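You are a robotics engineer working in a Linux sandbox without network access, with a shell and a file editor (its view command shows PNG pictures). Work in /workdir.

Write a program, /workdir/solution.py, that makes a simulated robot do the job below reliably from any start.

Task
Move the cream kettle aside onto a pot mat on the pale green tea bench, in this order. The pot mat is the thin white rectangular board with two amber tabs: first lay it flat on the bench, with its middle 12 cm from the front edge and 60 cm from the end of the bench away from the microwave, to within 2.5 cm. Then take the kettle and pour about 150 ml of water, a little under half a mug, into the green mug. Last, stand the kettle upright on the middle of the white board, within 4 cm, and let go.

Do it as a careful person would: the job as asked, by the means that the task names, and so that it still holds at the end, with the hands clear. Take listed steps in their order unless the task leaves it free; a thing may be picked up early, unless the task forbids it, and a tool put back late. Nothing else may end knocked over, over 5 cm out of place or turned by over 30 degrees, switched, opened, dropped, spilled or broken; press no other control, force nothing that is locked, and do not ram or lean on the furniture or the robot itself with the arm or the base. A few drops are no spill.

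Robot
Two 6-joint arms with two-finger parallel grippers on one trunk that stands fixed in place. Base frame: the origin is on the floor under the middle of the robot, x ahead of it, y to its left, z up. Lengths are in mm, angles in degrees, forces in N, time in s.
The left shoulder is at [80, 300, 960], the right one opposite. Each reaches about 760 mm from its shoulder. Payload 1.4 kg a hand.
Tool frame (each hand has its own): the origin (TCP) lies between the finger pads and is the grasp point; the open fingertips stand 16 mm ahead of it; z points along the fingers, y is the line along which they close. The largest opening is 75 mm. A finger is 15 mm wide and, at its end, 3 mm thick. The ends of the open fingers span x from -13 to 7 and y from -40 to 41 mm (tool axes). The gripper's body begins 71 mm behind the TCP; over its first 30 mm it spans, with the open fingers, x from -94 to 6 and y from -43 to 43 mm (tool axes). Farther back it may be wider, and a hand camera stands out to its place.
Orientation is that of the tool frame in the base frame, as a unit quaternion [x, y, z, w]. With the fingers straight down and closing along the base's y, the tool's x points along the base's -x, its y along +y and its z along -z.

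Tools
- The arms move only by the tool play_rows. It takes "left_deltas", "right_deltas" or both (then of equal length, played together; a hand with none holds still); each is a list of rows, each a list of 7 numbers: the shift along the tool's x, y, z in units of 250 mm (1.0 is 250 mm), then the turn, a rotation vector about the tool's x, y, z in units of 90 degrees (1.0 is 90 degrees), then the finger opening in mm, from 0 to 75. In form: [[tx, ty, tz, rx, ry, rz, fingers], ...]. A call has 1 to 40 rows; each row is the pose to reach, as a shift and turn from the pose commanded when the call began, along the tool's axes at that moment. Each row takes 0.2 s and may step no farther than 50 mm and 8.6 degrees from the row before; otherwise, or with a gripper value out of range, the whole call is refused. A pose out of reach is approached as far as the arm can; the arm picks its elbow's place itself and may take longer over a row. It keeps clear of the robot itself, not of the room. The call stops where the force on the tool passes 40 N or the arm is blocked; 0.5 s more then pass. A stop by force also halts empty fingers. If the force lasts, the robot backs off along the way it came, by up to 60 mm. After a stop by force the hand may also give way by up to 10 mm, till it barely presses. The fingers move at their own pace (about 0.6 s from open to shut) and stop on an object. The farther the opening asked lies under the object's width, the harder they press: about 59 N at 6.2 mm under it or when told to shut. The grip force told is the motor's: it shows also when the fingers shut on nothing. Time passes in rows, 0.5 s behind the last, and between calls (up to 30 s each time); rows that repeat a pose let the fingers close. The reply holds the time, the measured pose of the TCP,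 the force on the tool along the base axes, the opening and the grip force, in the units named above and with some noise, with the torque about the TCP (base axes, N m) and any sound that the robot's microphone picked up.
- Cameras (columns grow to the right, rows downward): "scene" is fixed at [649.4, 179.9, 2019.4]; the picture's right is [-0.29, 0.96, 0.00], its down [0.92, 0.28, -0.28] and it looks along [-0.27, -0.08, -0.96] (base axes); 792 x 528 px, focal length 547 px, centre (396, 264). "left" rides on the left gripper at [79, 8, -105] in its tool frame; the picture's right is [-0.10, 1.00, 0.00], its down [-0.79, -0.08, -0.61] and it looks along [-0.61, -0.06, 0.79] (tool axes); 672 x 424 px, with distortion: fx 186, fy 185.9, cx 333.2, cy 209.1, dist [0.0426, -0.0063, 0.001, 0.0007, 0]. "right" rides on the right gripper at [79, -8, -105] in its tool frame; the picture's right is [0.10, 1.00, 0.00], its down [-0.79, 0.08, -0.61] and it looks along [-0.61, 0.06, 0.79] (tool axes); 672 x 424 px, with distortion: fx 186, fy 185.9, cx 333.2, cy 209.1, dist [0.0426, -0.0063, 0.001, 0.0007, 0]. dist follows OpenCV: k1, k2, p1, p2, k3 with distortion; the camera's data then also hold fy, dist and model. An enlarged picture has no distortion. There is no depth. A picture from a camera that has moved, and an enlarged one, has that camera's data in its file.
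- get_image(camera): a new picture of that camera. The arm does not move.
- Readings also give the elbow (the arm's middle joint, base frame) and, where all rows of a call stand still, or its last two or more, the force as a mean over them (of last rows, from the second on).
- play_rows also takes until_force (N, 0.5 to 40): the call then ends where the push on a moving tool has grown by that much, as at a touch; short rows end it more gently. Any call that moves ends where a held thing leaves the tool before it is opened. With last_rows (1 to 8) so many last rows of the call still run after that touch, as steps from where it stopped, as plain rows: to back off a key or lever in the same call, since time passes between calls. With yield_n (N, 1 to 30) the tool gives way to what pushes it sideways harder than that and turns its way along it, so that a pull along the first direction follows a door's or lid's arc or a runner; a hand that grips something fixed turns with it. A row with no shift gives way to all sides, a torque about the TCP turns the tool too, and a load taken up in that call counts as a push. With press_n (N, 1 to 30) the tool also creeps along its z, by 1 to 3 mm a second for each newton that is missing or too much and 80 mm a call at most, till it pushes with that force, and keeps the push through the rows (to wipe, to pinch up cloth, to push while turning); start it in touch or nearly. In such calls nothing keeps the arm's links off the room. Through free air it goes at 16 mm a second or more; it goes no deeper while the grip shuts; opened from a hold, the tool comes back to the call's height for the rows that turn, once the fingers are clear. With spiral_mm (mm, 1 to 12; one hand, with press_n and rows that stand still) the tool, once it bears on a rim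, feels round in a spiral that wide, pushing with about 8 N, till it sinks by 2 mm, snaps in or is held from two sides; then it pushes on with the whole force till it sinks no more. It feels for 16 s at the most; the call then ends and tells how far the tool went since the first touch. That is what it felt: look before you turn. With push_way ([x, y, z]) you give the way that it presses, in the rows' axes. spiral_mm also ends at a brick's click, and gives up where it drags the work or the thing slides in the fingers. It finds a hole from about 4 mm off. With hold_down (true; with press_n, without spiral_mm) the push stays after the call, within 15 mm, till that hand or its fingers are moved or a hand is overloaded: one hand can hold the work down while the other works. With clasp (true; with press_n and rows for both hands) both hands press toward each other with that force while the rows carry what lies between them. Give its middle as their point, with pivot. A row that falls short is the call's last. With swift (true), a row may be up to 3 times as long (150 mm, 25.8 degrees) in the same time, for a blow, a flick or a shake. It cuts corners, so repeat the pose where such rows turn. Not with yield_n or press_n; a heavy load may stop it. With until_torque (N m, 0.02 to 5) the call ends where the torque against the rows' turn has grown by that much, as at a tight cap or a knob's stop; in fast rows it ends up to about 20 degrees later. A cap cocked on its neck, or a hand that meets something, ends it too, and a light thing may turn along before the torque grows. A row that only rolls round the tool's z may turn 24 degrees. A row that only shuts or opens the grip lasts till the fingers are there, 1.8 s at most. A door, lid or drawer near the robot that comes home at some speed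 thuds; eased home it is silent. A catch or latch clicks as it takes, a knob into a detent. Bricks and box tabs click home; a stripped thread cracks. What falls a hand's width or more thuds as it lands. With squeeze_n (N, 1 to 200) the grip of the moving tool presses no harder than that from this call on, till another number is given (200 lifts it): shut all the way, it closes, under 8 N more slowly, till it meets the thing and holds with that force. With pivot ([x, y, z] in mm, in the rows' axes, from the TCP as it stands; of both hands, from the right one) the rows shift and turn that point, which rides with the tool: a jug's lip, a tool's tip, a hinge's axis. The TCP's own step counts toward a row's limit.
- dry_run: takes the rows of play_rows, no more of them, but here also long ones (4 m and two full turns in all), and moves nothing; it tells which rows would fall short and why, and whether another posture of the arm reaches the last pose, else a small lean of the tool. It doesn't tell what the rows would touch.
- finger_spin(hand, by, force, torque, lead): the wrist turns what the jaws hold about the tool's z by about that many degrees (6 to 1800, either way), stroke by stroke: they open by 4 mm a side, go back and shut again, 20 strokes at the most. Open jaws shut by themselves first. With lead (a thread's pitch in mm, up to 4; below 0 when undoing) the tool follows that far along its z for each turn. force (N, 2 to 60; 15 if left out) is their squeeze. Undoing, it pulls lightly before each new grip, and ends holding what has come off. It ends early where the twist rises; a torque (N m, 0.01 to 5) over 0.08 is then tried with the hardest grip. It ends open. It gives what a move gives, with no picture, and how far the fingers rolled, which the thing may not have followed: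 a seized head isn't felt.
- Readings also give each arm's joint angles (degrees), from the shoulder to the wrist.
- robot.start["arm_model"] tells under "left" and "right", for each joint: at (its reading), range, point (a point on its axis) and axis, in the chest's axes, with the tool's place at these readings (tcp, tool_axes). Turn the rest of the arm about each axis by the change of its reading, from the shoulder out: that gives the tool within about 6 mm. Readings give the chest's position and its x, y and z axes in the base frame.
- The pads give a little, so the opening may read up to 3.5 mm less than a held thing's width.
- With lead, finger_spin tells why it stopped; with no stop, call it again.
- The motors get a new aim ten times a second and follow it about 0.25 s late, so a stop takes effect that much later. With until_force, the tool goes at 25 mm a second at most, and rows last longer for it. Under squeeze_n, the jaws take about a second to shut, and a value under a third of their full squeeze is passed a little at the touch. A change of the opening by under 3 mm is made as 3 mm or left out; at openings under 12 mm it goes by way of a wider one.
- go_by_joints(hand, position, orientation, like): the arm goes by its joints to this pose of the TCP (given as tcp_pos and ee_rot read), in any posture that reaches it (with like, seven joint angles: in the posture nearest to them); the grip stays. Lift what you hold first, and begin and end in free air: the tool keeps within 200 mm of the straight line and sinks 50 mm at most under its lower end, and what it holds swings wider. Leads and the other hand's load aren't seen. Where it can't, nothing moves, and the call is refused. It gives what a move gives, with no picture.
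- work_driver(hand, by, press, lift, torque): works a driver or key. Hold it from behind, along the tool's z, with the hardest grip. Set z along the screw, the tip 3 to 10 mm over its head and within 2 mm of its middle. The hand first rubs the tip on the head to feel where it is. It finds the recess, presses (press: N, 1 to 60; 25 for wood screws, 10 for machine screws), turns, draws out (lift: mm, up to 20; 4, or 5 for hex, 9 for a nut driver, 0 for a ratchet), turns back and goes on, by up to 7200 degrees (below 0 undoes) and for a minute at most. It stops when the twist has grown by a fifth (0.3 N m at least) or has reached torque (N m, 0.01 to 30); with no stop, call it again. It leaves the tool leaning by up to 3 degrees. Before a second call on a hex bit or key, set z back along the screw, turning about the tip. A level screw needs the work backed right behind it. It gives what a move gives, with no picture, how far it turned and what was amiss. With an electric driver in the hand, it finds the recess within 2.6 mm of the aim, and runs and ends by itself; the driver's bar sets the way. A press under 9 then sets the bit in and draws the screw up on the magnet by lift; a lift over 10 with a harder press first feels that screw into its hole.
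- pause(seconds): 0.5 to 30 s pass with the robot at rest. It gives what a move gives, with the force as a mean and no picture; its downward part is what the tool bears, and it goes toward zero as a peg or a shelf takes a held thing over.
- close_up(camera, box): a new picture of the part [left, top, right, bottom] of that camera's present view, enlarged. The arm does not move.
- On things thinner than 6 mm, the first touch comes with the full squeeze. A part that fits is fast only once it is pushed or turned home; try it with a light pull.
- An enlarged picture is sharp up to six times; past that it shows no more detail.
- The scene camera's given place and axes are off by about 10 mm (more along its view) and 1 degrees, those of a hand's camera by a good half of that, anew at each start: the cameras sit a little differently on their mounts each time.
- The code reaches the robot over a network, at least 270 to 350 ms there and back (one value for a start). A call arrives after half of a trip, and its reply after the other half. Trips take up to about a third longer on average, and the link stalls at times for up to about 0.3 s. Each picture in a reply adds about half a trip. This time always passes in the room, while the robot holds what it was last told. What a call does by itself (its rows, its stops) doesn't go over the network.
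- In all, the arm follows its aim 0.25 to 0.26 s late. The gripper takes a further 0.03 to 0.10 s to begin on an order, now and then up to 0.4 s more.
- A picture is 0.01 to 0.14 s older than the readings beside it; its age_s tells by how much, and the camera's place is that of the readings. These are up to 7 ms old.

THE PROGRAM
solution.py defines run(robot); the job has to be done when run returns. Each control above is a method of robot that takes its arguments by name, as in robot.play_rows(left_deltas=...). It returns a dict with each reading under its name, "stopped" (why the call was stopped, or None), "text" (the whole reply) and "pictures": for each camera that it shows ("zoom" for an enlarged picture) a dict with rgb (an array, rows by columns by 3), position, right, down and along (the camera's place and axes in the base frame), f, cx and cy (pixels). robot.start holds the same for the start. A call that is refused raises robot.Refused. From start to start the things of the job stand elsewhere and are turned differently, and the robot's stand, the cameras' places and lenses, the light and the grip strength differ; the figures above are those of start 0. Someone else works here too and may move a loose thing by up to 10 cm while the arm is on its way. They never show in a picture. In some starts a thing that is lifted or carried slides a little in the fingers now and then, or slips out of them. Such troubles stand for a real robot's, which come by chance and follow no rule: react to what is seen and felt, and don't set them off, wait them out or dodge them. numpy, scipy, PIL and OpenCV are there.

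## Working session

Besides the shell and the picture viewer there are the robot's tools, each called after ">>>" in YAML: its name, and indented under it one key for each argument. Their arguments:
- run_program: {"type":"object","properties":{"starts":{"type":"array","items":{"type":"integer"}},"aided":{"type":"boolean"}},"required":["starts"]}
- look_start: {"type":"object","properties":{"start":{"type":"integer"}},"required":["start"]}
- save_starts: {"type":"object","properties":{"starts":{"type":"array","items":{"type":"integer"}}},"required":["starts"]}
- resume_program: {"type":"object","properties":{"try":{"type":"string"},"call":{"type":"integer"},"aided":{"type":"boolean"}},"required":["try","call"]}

Start 0 reads:
time_s: 0.0
left_tcp_pos: [306.3, 300.5, 1032.6]
left_ee_rot: [0.004, 1.0, 0.004, 0.001]
left_force: [0.1, -0.7, 0.0]
left_moment: [0.0, 0.05, -0.02]
left_finger_gap: 74.9
left_grip_force: 0.1
left_joint angles: [0.2, 4.8, 0.0, 87.5, 87.5, 90.5, -0.3]
left_elbow: [102.0, 300.0, 1223.0]
right_tcp_pos: [241.4, -464.1, 1034.4]
right_ee_rot: [0.002, 1.0, -0.007, 0.01]
right_force: [-0.2, -0.1, -0.5]
right_moment: [-0.01, -0.03, -0.01]
right_finger_gap: 74.9
right_grip_force: 0.0
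right_joint angles: [-36.1, 1.3, 0.0, 90.7, 86.6, 89.9, -35.9]
right_elbow: [80.9, -314.9, 1224.2]
chest position: [-0.1, -0.1, 960.0]
chest axes: [[1.0, 0.0, 0.0], [0.0, 1.0, 0.0], [0.0, 0.0, 1.0]]
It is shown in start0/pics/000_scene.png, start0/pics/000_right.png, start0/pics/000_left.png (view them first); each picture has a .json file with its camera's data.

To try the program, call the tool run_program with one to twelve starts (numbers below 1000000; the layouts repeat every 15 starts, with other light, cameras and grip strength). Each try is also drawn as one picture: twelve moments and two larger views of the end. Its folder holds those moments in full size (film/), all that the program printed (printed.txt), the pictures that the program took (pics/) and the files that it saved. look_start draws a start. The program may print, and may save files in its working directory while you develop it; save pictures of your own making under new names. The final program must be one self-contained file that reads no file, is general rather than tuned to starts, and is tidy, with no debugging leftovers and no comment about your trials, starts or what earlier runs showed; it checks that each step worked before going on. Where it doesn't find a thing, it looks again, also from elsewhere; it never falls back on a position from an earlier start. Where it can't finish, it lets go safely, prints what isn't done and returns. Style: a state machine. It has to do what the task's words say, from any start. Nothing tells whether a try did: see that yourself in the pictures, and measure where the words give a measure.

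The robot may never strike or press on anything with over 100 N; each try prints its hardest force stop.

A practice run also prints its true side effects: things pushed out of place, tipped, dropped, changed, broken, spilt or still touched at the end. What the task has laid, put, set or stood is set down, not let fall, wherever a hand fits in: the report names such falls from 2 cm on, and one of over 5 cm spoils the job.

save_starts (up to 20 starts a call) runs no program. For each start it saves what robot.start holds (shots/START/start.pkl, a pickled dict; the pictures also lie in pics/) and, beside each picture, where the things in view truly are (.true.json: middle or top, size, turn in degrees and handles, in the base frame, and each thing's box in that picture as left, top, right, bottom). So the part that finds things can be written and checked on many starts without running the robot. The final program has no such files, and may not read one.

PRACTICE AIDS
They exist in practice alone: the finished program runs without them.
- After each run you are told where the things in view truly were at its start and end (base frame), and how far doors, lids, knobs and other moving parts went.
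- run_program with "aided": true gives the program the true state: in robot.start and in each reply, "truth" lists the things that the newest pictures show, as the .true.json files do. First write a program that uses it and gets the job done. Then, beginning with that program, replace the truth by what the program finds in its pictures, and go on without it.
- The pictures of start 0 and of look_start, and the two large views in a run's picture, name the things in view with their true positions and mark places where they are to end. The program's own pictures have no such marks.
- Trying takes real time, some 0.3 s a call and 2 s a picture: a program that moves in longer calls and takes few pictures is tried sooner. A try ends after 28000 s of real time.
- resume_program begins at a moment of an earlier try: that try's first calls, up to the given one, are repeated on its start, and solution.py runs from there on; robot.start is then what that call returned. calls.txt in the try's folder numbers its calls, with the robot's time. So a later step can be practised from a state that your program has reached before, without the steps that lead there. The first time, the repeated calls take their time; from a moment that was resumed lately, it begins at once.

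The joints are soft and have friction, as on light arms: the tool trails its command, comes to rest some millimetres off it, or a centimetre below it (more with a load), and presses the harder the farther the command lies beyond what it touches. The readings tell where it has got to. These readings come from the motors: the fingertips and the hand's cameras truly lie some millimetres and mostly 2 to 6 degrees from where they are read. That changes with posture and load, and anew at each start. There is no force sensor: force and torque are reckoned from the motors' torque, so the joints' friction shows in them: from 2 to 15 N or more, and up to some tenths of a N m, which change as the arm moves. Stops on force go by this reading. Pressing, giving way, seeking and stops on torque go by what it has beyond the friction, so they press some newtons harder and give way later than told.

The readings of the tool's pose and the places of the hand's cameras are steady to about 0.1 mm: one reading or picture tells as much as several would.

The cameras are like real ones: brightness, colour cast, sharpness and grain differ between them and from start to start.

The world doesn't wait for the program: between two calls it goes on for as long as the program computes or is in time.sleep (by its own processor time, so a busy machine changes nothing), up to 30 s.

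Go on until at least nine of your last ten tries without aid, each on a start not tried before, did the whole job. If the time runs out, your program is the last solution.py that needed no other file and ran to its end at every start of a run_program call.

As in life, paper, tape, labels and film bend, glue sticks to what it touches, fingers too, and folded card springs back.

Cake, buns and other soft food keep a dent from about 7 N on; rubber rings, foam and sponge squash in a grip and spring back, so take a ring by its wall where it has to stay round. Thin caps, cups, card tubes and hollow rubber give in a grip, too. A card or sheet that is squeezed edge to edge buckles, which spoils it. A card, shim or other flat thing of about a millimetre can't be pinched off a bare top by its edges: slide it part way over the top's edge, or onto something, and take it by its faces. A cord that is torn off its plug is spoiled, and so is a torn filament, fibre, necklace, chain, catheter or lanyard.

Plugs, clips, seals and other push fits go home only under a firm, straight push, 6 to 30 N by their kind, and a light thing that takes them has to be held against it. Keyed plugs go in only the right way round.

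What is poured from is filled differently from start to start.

```bash
cd /workdir; ls -laR . | head -50; cat start0/pics/*.json; nproc; python3 -V
```

```text
.:
total 16
drwxr-xr-x  4 agent agent 4096 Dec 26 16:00 .
drwxr-xr-x 22 root  root  4096 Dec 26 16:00 ..
drwxr-xr-x  2 agent agent 4096 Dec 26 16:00 pics
drwxr-xr-x  3 agent agent 4096 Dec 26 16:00 start0

./pics:
total 8
drwxr-xr-x 2 agent agent 4096 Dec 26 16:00 .
drwxr-xr-x 4 agent agent 4096 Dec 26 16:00 ..

./start0:
total 12
drwxr-xr-x 3 agent agent 4096 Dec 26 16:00 .
drwxr-xr-x 4 agent agent 4096 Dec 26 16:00 ..
drwxr-xr-x 2 agent agent 4096 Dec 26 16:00 pics

./start0/pics:
total 1428
drwxr-xr-x 2 agent agent   4096 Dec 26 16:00 .
drwxr-xr-x 3 agent agent   4096 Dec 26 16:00 ..
-rw-r--r-- 1 agent agent    274 Jan  1  1970 000_left.json
-rw-r--r-- 1 agent agent 423129 Jan  1  1970 000_left.png
-rw-r--r-- 1 agent agent    274 Jan  1  1970 000_right.json
-rw-r--r-- 1 agent agent 325105 Jan  1  1970 000_right.png
-rw-r--r-- 1 agent agent    196 Jan  1  1970 000_scene.json
-rw-r--r-- 1 agent agent 686903 Jan  1  1970 000_scene.png
{"position": [225.8, 308.6, 1136.6], "right": [0.1073, 0.9942, 0.0059], "down": [0.7857, -0.0885, 0.6123], "along": [0.6093, -0.0611, -0.7906], "f": 186.0, "cx": 333.2, "cy": 209.1, "fy": 185.9, "dist": [0.0426, -0.0063, 0.001, 0.0007, 0], "model": "radial", "age_s": 0.047}{"position": [160.2, -470.0, 1137.3], "right": [-0.0923, 0.9956, -0.0172], "down": [0.7755, 0.0827, 0.626], "along": [0.6246, 0.0444, -0.7797], "f": 186.0, "cx": 333.2, "cy": 209.1, "fy": 185.9, "dist": [0.0426, -0.0063, 0.001, 0.0007, 0], "model": "radial", "age_s": 0.055}{"position": [649.4, 179.9, 2019.4], "right": [-0.2899, 0.9571, 0.0], "down": [0.9186, 0.2782, -0.2807], "along": [-0.2686, -0.0814, -0.9598],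 "f": 547.2, "cx": 396.0, "cy": 264.0, "age_s": 0.049}2
Python 3.13.15
```

View /workdir/start0/pics/000_scene.png

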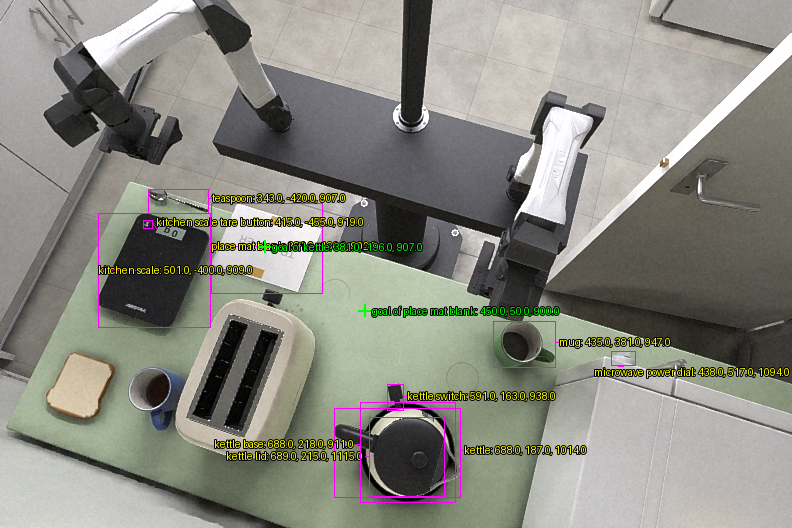

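View /workdir/start0/pics/000_right.png

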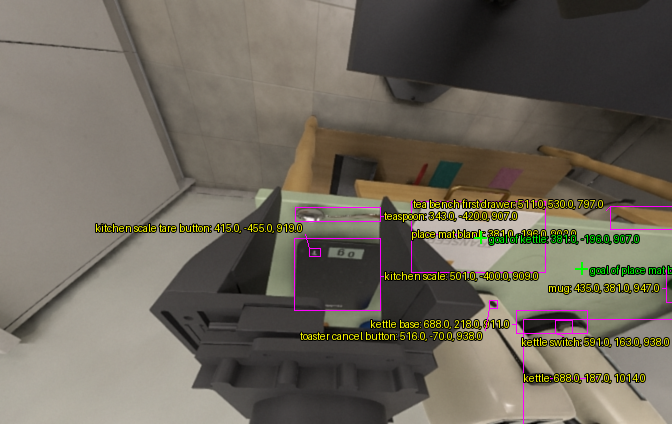

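View /workdir/start0/pics/000_left.png

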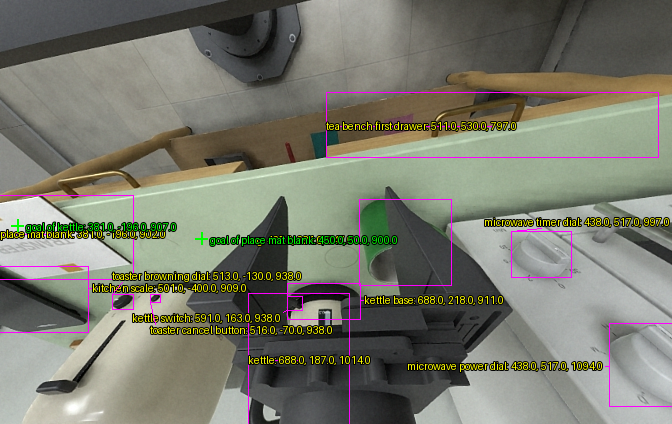

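>>> save_starts:
  starts: [0,1,2,3,4,5,6,7,8,9,10,11,12,13,14,15,16,17,18,19]

```text
shots/0: start.pkl, pics/000_scene.true.json, pics/000_right.true.json, pics/000_left.true.json
shots/1: start.pkl, pics/000_scene.true.json, pics/000_right.true.json, pics/000_left.true.json
shots/2: start.pkl, pics/000_scene.true.json, pics/000_right.true.json, pics/000_left.true.json
shots/3: start.pkl, pics/000_scene.true.json, pics/000_right.true.json, pics/000_left.true.json
shots/4: start.pkl, pics/000_scene.true.json, pics/000_right.true.json, pics/000_left.true.json
shots/5: start.pkl, pics/000_scene.true.json, pics/000_right.true.json, pics/000_left.true.json
shots/6: start.pkl, pics/000_scene.true.json, pics/000_right.true.json, pics/000_left.true.json
shots/7: start.pkl, pics/000_scene.true.json, pics/000_right.true.json, pics/000_left.true.json
shots/8: start.pkl, pics/000_scene.true.json, pics/000_right.true.json, pics/000_left.true.json
shots/9: start.pkl, pics/000_scene.true.json, pics/000_right.true.json, pics/000_left.true.json
shots/10: start.pkl, pics/000_scene.true.json, pics/000_right.true.json, pics/000_left.true.json
shots/11: start.pkl, pics/000_scene.true.json, pics/000_right.true.json, pics/000_left.true.json
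shots/12: start.pkl, pics/000_scene.true.json, pics/000_right.true.json, pics/000_left.true.json
shots/13: start.pkl, pics/000_scene.true.json, pics/000_right.true.json, pics/000_left.true.json
shots/14: start.pkl, pics/000_scene.true.json, pics/000_right.true.json, pics/000_left.true.json
shots/15: start.pkl, pics/000_scene.true.json, pics/000_right.true.json, pics/000_left.true.json
shots/16: start.pkl, pics/000_scene.true.json, pics/000_right.true.json, pics/000_left.true.json
shots/17: start.pkl, pics/000_scene.true.json, pics/000_right.true.json, pics/000_left.true.json
shots/18: start.pkl, pics/000_scene.true.json, pics/000_right.true.json, pics/000_left.true.json
shots/19: start.pkl, pics/000_scene.true.json, pics/000_right.true.json, pics/000_left.true.json
```

```bash
cd /workdir; ls -la shots/0 shots/0/pics; cat shots/0/pics/000_scene.true.json; python3 -c "
import pickle
s=pickle.load(open('shots/0/start.pkl','rb'))
for k,v in s.items():
    if k=='pictures':
        for c,p in v.items(): print(c,{a:(b.shape if a=='rgb' else b) for a,b in p.items()})
    else: print(k,repr(v))
"
```

```text
shots/0:
total 2912
drwxr-xr-x  3 agent agent    4096 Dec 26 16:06 .
drwxr-xr-x 22 agent agent    4096 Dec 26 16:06 ..
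drwxr-xr-x  2 agent agent    4096 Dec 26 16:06 pics
-rw-r--r--  1 agent agent 2968937 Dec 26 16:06 start.pkl

shots/0/pics:
total 1448
drwxr-xr-x 2 agent agent   4096 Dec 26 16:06 .
drwxr-xr-x 3 agent agent   4096 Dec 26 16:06 ..
-rw-r--r-- 1 agent agent    274 Jan  1  1970 000_left.json
-rw-r--r-- 1 agent agent 424011 Jan  1  1970 000_left.png
-rw-r--r-- 1 agent agent   3046 Jan  1  1970 000_left.true.json
-rw-r--r-- 1 agent agent    274 Jan  1  1970 000_right.json
-rw-r--r-- 1 agent agent 319256 Jan  1  1970 000_right.png
-rw-r--r-- 1 agent agent   3019 Jan  1  1970 000_right.true.json
-rw-r--r-- 1 agent agent    196 Jan  1  1970 000_scene.json
-rw-r--r-- 1 agent agent 702967 Jan  1  1970 000_scene.png
-rw-r--r-- 1 agent agent   3018 Jan  1  1970 000_scene.true.json
{"time_s": 0.0, "things": [{"name": "place mat blank", "centre": [381.0, -196.0, 902.0], "size": [200.0, 150.0, 4.0], "yaw": -90.0, "tilt": 0, "foot_top_z": [900.0, 904.0], "box": [211, 203, 322, 293]}, {"name": "tea bench", "top": [608.0, 200.0, 900.0], "size": [1460.0, 520.0], "yaw": -90.0}, {"name": "kettle", "centre": [688.0, 187.0, 1014.0], "size": [219.0, 156.0, 196.0], "yaw": -90.0, "tilt": 0, "foot_top_z": [916.0, 1112.0], "handles": [[688.0, 93.0, 1029.0]], "box": [334, 408, 460, 497]}, {"name": "mug", "centre": [435.0, 381.0, 947.0], "size": [116.0, 78.0, 95.0], "yaw": 84.0, "tilt": 0, "foot_top_z": [900.0, 995.0], "handles": [[440.0, 434.0, 955.0]], "box": [493, 321, 555, 367]}, {"name": "teaspoon", "centre": [343.0, -420.0, 907.0], "size": [140.0, 29.0, 14.0], "yaw": -90.0, "tilt": 0, "foot_top_z": [900.0, 914.0], "handles": [[343.0, -401.0, 907.0]], "box": [148, 189, 208, 213]}, {"name": "kitchen scale tare button", "centre": [415.0, -455.0, 919.0], "handles": [[415.0, -455.0, 921.0]], "moves":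 "slides", "axis": [0.0, 0.0, -1.0], "now": -0.0, "shut_open": [0.0, 2.0], "box": [143, 220, 152, 228]}, {"name": "microwave timer dial", "centre": [438.0, 517.0, 997.0], "handles": [[438.0, 517.0, 997.0]], "moves": "turns", "axis": [1.0, 0.0, 0.0], "pivot": [452.0, 517.0, 997.0], "now": 0.0, "shut_open": [0.0, 300.0]}, {"name": "microwave power dial", "centre": [438.0, 517.0, 1094.0], "handles": [[438.0, 517.0, 1094.0]], "moves": "turns", "axis": [1.0, 0.0, 0.0], "pivot": [452.0, 517.0, 1094.0], "now": 180.0, "shut_open": [0.0, 180.0], "box": [611, 351, 635, 365]}, {"name": "kitchen scale", "centre": [501.0, -400.0, 909.0], "size": [170.0, 220.0, 18.0], "yaw": -90.0, "tilt": 0, "foot_top_z": [900.0, 918.0], "box": [98, 213, 210, 327]}, {"name": "kettle switch", "centre": [591.0, 163.0, 938.0], "handles": [[587.0, 160.0, 942.0]], "moves": "turns", "axis": [0.5, -0.87, 0.0], "pivot": [625.0, 182.0, 938.0], "now": 0.0, "shut_open": [0.0, 14.0], "box": [387, 384, 403, 410]}, {"name": "tea bench first drawer", "centre": [511.0, 530.0, 797.0], "handles": [[316.0, 530.0, 815.0]], "moves": "slides", "axis": [-1.0, 0.0, 0.0], "now": 0.0, "shut_open": [0.0, 320.0]}, {"name": "kettle lid", "centre": [689.0, 215.0, 1115.0], "handles": [[688.0, 231.0, 1138.0]], "moves": "turns", "axis": [1.0, 0.0, 0.0], "pivot": [688.0, 156.0, 1115.0], "now": -0.0, "shut_open": [0.0, 82.0], "box": [369, 417, 444, 496]}, {"name": "kettle base", "centre": [688.0, 218.0, 911.0], "size": [179.0, 179.0, 23.0], "yaw": -90.0, "tilt": 0, "foot_top_z": [900.0, 923.0], "box": [360, 402, 455, 502]}, {"name": "toaster browning dial", "centre": [513.0, -130.0, 938.0], "handles": [[512.0, -130.0, 938.0]], "moves": "turns", "axis": [1.0, 0.0, 0.0], "pivot": [518.0, -130.0, 938.0], "now": 100.0, "shut_open": [0.0,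 250.0]}, {"name": "toaster cancel button", "centre": [516.0, -70.0, 938.0], "handles": [[514.0, -70.0, 938.0]], "moves": "slides", "axis": [1.0, 0.0, 0.0], "now": -0.0, "shut_open": [0.0, 2.0]}]}stopped None
text 'time_s: 0.0\nleft_tcp_pos: [306.3, 300.5, 1032.6]\nleft_ee_rot: [0.004, 1.0, 0.004, 0.001]\nleft_force: [0.1, -0.7, 0.0]\nleft_moment: [0.0, 0.05, -0.02]\nleft_finger_gap: 74.9\nleft_grip_force: 0.1\nleft_joint angles: [0.2, 4.8, 0.0, 87.5, 87.5, 90.5, -0.3]\nleft_elbow: [102.0, 300.0, 1223.0]\nright_tcp_pos: [241.4, -464.1, 1034.4]\nright_ee_rot: [0.002, 1.0, -0.007, 0.01]\nright_force: [-0.2, -0.1, -0.5]\nright_moment: [-0.01, -0.03, -0.01]\nright_finger_gap: 74.9\nright_grip_force: 0.0\nright_joint angles: [-36.1, 1.3, 0.0, 90.7, 86.6, 89.9, -35.9]\nright_elbow: [80.9, -314.9, 1224.2]\nchest position: [-0.1, -0.1, 960.0]\nchest axes: [[1.0, 0.0, 0.0], [0.0, 1.0, 0.0], [0.0, 0.0, 1.0]]'
time_s 0.0
left_tcp_pos [306.3, 300.5, 1032.6]
left_ee_rot [0.004, 1.0, 0.004, 0.001]
left_force [0.1, -0.7, 0.0]
left_moment [0.0, 0.05, -0.02]
left_finger_gap 74.9
left_grip_force 0.1
left_joint angles [0.2, 4.8, 0.0, 87.5, 87.5, 90.5, -0.3]
left_elbow [102.0, 300.0, 1223.0]
right_tcp_pos [241.4, -464.1, 1034.4]
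right_ee_rot [0.002, 1.0, -0.007, 0.01]
right_force [-0.2, -0.1, -0.5]
right_moment [-0.01, -0.03, -0.01]
right_finger_gap 74.9
right_grip_force 0.0
right_joint angles [-36.1, 1.3, 0.0, 90.7, 86.6, 89.9, -35.9]
right_elbow [80.9, -314.9, 1224.2]
chest position [-0.1, -0.1, 960.0]
chest axes [[1.0, 0.0, 0.0], [0.0, 1.0, 0.0], [0.0, 0.0, 1.0]]
scene {'position': array([ 649.4,  179.9, 2019.4]), 'right': array([-0.2899,  0.9571,  0.    ]), 'down': array([ 0.9186,  0.2782, -0.2807]), 'along': array([-0.2686, -0.0814, -0.9598]), 'f': 547.2, 'cx': 396.0, 'cy': 264.0, 'age_s': 0.049, 'rgb': (528, 792, 3)}
right {'position': array([ 160.2, -470. , 1137.3]), 'right': array([-0.0923,  0.9956, -0.0172]), 'down': array([0.7755, 0.0827, 0.626 ]), 'along': array([ 0.6246,  0.0444, -0.7797]), 'f': 186.0, 'cx': 333.2, 'cy': 209.1, 'fy': 185.9, 'dist': array([ 0.0426, -0.0063,  0.001 ,  0.0007,  0.    ]), 'model': 'radial', 'age_s': 0.055, 'rgb': (424, 672, 3)}
left {'position': array([ 225.8,  308.6, 1136.6]), 'right': array([0.1073, 0.9942, 0.0059]), 'down': array([ 0.7857, -0.0885,  0.6123]), 'along': array([ 0.6093, -0.0611, -0.7906]), 'f': 186.0, 'cx': 333.2, 'cy': 209.1, 'fy': 185.9, 'dist': array([ 0.0426, -0.0063,  0.001 ,  0.0007,  0.    ]), 'model': 'radial', 'age_s': 0.047, 'rgb': (424, 672, 3)}
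arm_model {'left': {'at': [0.24, 4.84, 0.0, 87.52, 87.51, 90.46, -0.28], 'range': [[-148.0, 173.0], [-88.0, 118.0], [0.0, 0.0], [2.0, 175.0], [-88.0, 88.0], [2.0, 178.0], [-118.0, 118.0]], 'point': [[60.0, 300.0, -40.9], [80.0, 299.9, 0.0], [80.0, 299.9, 0.0], [102.3, 299.8, 263.1], [349.5, 298.8, 312.9], [389.2, 298.6, 239.0], [349.8, 299.1, 203.6]], 'axis': [[0.0, 0.0, -1.0], [0.0042, 1.0, 0.0], [0.0, 0.0, 0.0], [0.0042, 1.0, 0.0], [0.0042, 1.0, 0.0], [1.0, -0.0042, 0.0024], [-0.0024, -0.0081, 1.0]], 'slides': [False, False, False, False, False, False, False], 'tcp': [306.1, 300.5, 72.5], 'tool_axes': [[-1.0, 0.0091, -0.0023], [0.0091, 0.9999, 0.0081], [0.0024, 0.0081, -1.0]]}, 'right': {'at': [-36.13, 1.3, 0.0, 90.68, 86.62, 89.91, -35.89], 'range': [[-148.0, 173.0], [-88.0, 118.0], [0.0, 0.0], [2.0, 175.0], [-88.0, 88.0], [2.0, 178.0], [-118.0, 118.0]], 'point': [[60.0, -300.0, -40.9], [76.2, -311.8, 0.0], [76.2, -311.8, 0.0], [81.0, -315.3, 263.9], [280.4, -460.9, 315.4], [313.8, -485.3, 242.4], [282.6, -462.4, 206.2]], 'axis': [[0.0, 0.0, 1.0], [0.5896, 0.8077, 0.0], [0.0, 0.0, 0.0], [0.5896, 0.8077, 0.0], [0.5896, 0.8077, 0.0], [-0.8075, 0.5894, -0.0245], [0.0207, -0.0132, -0.9997]], 'slides': [False, False, False, False, False, False, False], 'tcp': [241.4, -464.0, 74.3], 'tool_axes': [[-0.9998, 0.0039, -0.0208], [0.0042, 0.9999, -0.0131], [0.0207, -0.0132, -0.9997]]}}
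```

```bash
cd /workdir; mkdir -p tmp; python3 -c "
from PIL import Image, ImageDraw
for g in range(0,20,4):
    im=Image.new('RGB',(792*2,528*2))
    for i in range(4):
        a=Image.open(f'shots/{g+i}/pics/000_scene.png'); ImageDraw.Draw(a).text((5,5),str(g+i),fill=(255,0,0))
        im.paste(a,((i%2)*792,(i//2)*528))
    im.save(f'tmp/m{g}.png')
"
```

```text
(no output)
```

View /workdir/tmp/m0.png

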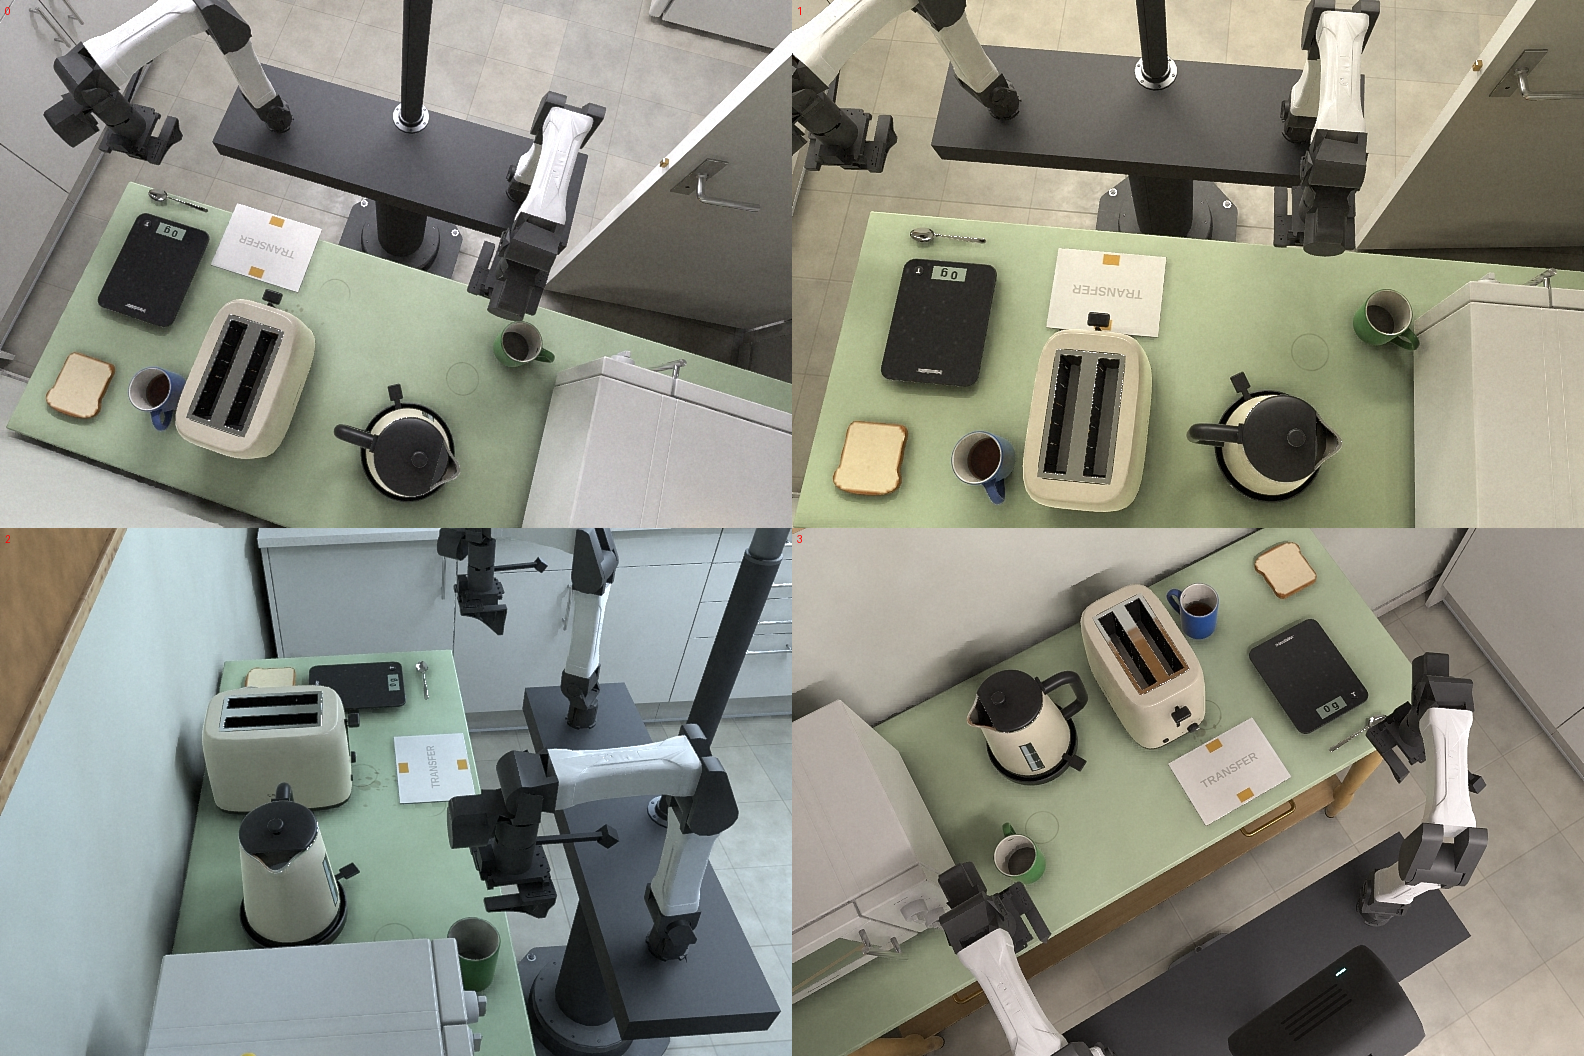

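View /workdir/tmp/m4.png

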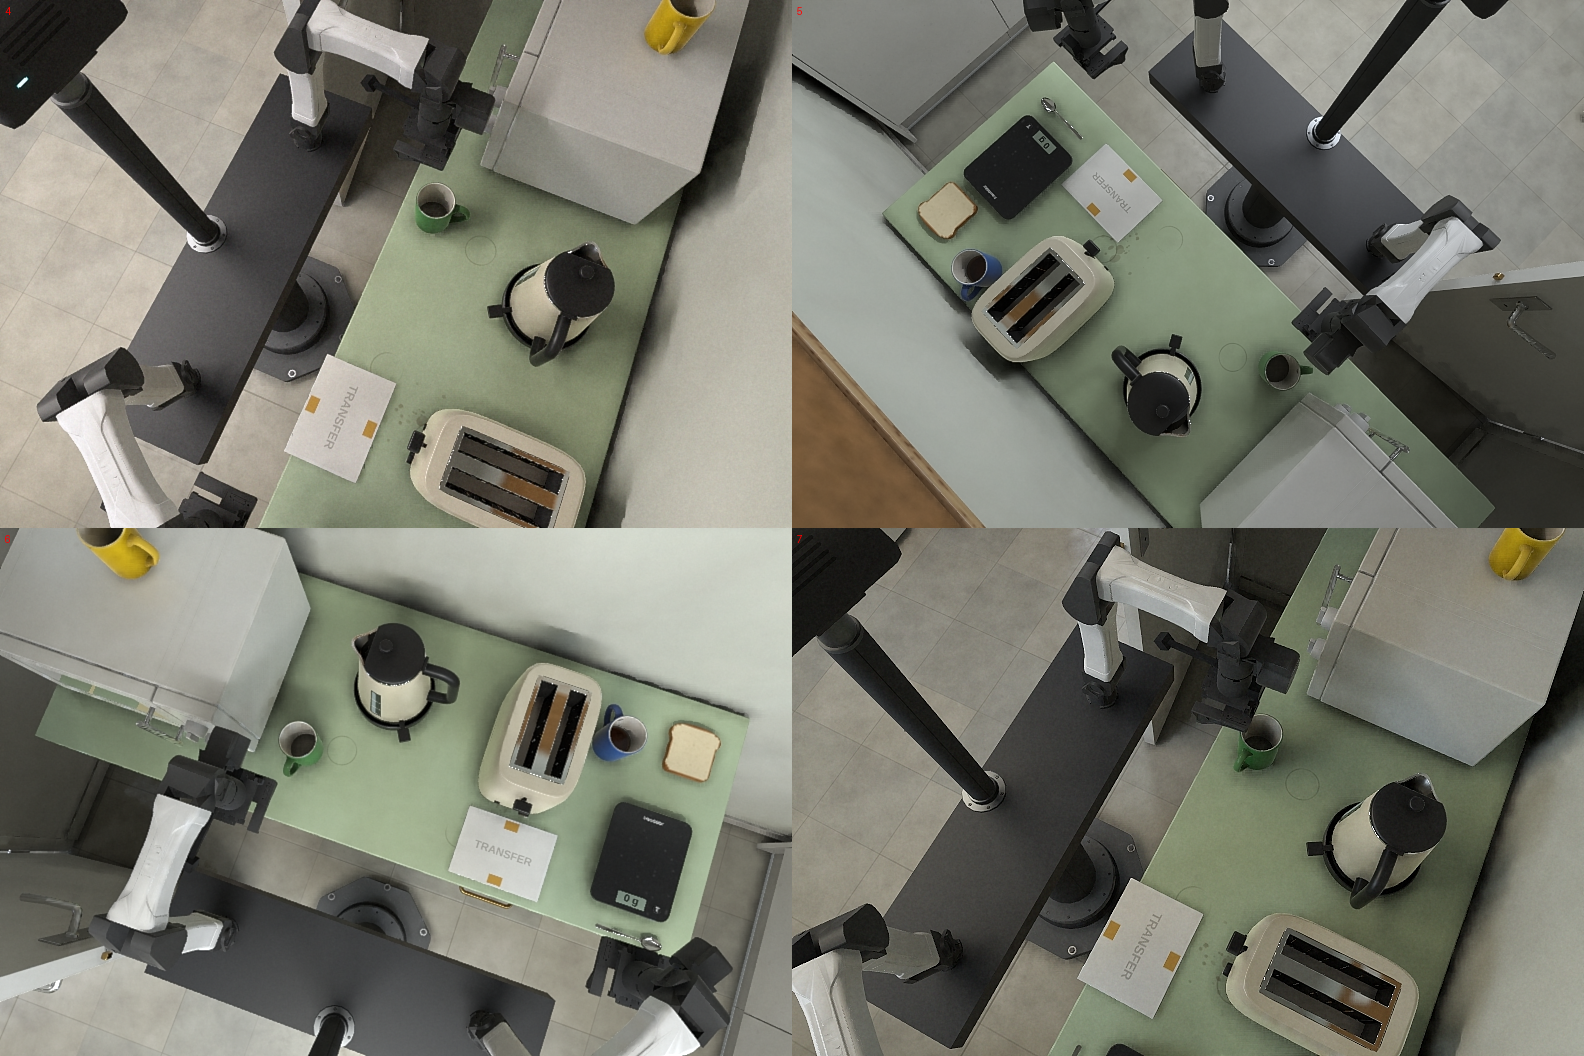

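View /workdir/tmp/m8.png

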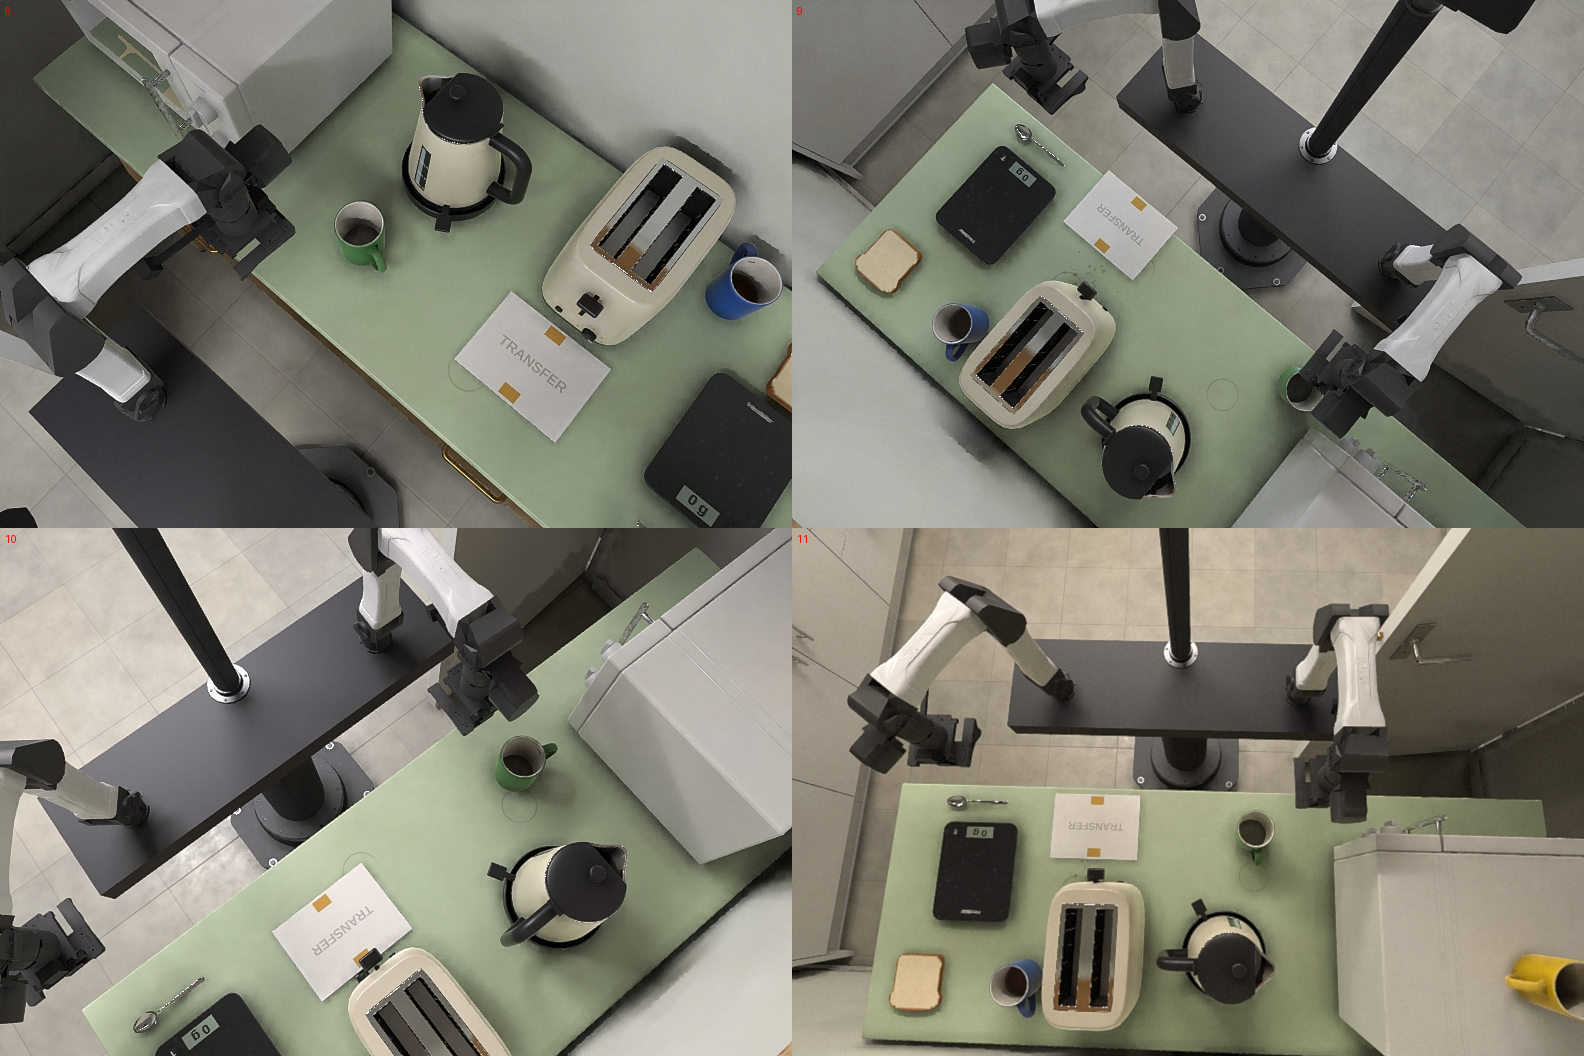

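View /workdir/tmp/m12.png

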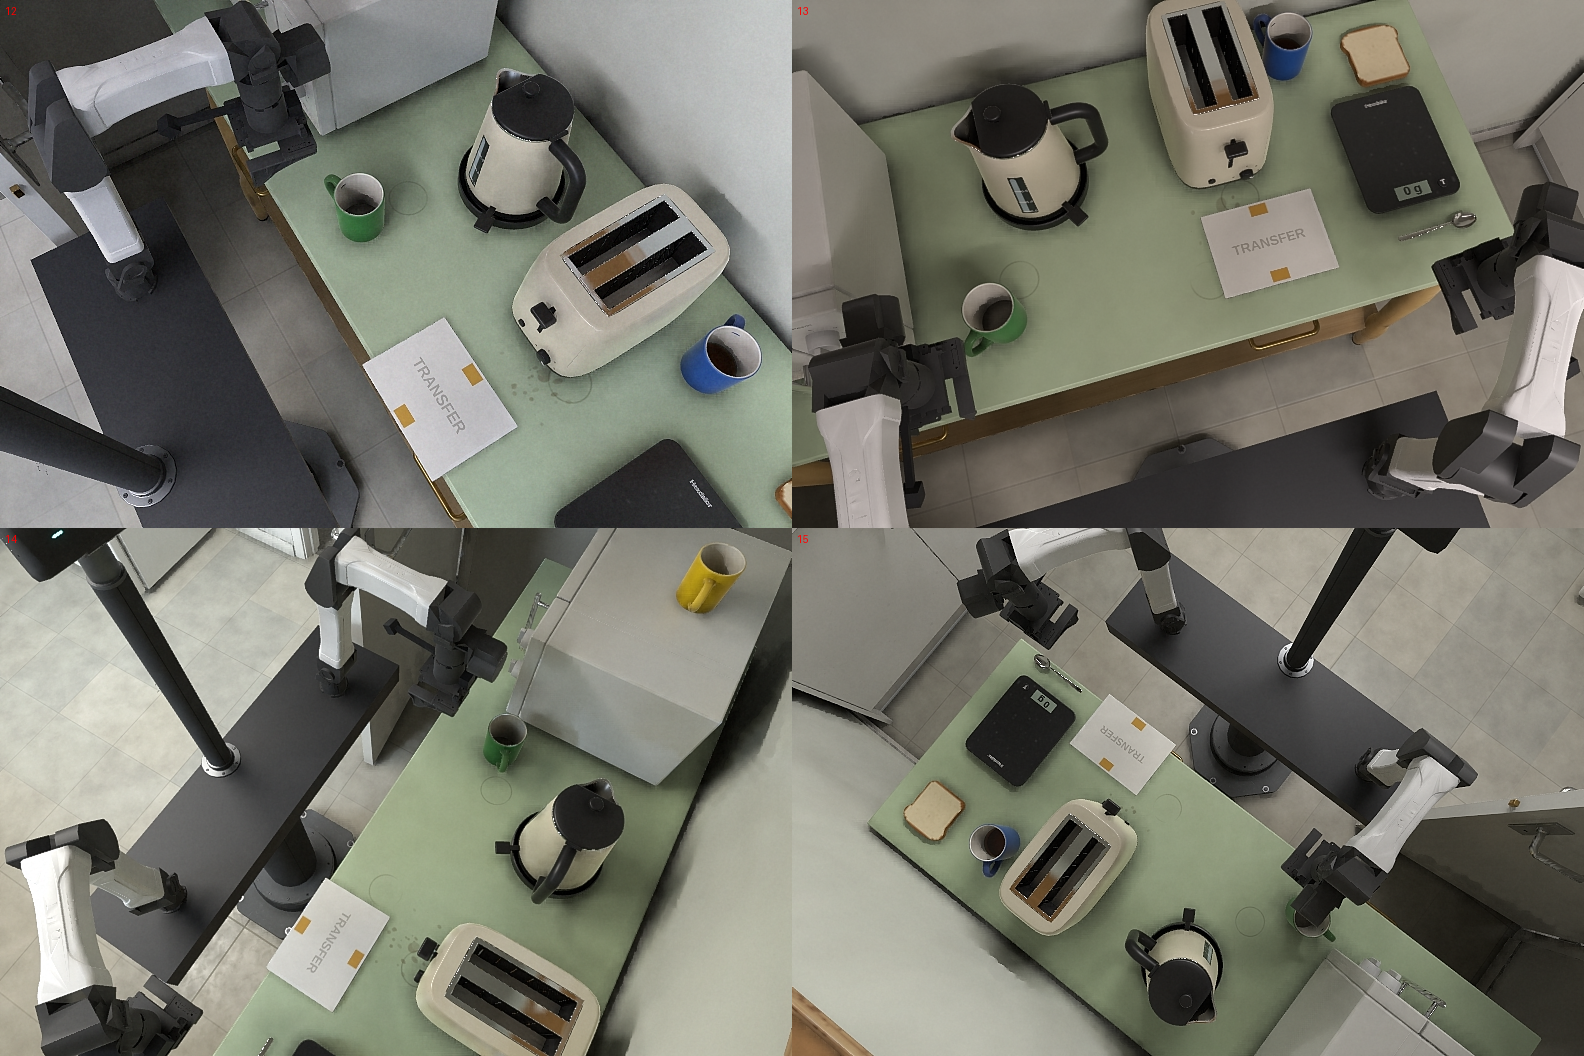

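```bash
cd /workdir; python3 -c "
import json,pickle
for i in range(20):
    t=json.load(open(f'shots/{i}/pics/000_scene.true.json'))['things']
    s=pickle.load(open(f'shots/{i}/start.pkl','rb'))
    print(i, 'cam',s['scene']['position'],s['scene']['f'], 'L',s['left_tcp_pos'],'R',s['right_tcp_pos'], s['chest position'])
    for o in t:
        if o['name'] in ('place mat blank','tea bench','kettle','mug','kettle base','kettle switch'):
            print('    ',o['name'],o.get('centre',o.get('top')),o.get('size'),o.get('yaw'),o.get('handles',''))
    print('    ',[o['name'] for o in t if o['name'] not in ('place mat blank','tea bench','kettle','mug','kettle base','kettle switch') and 'size' in o])
"
```

```text
Traceback (most recent call last):
  File "<string>", line 6, in <module>
    print(i, 'cam',s['scene']['position'],s['scene']['f'], 'L',s['left_tcp_pos'],'R',s['right_tcp_pos'], s['chest position'])
                   ~^^^^^^^^^
KeyError: 'scene'
```

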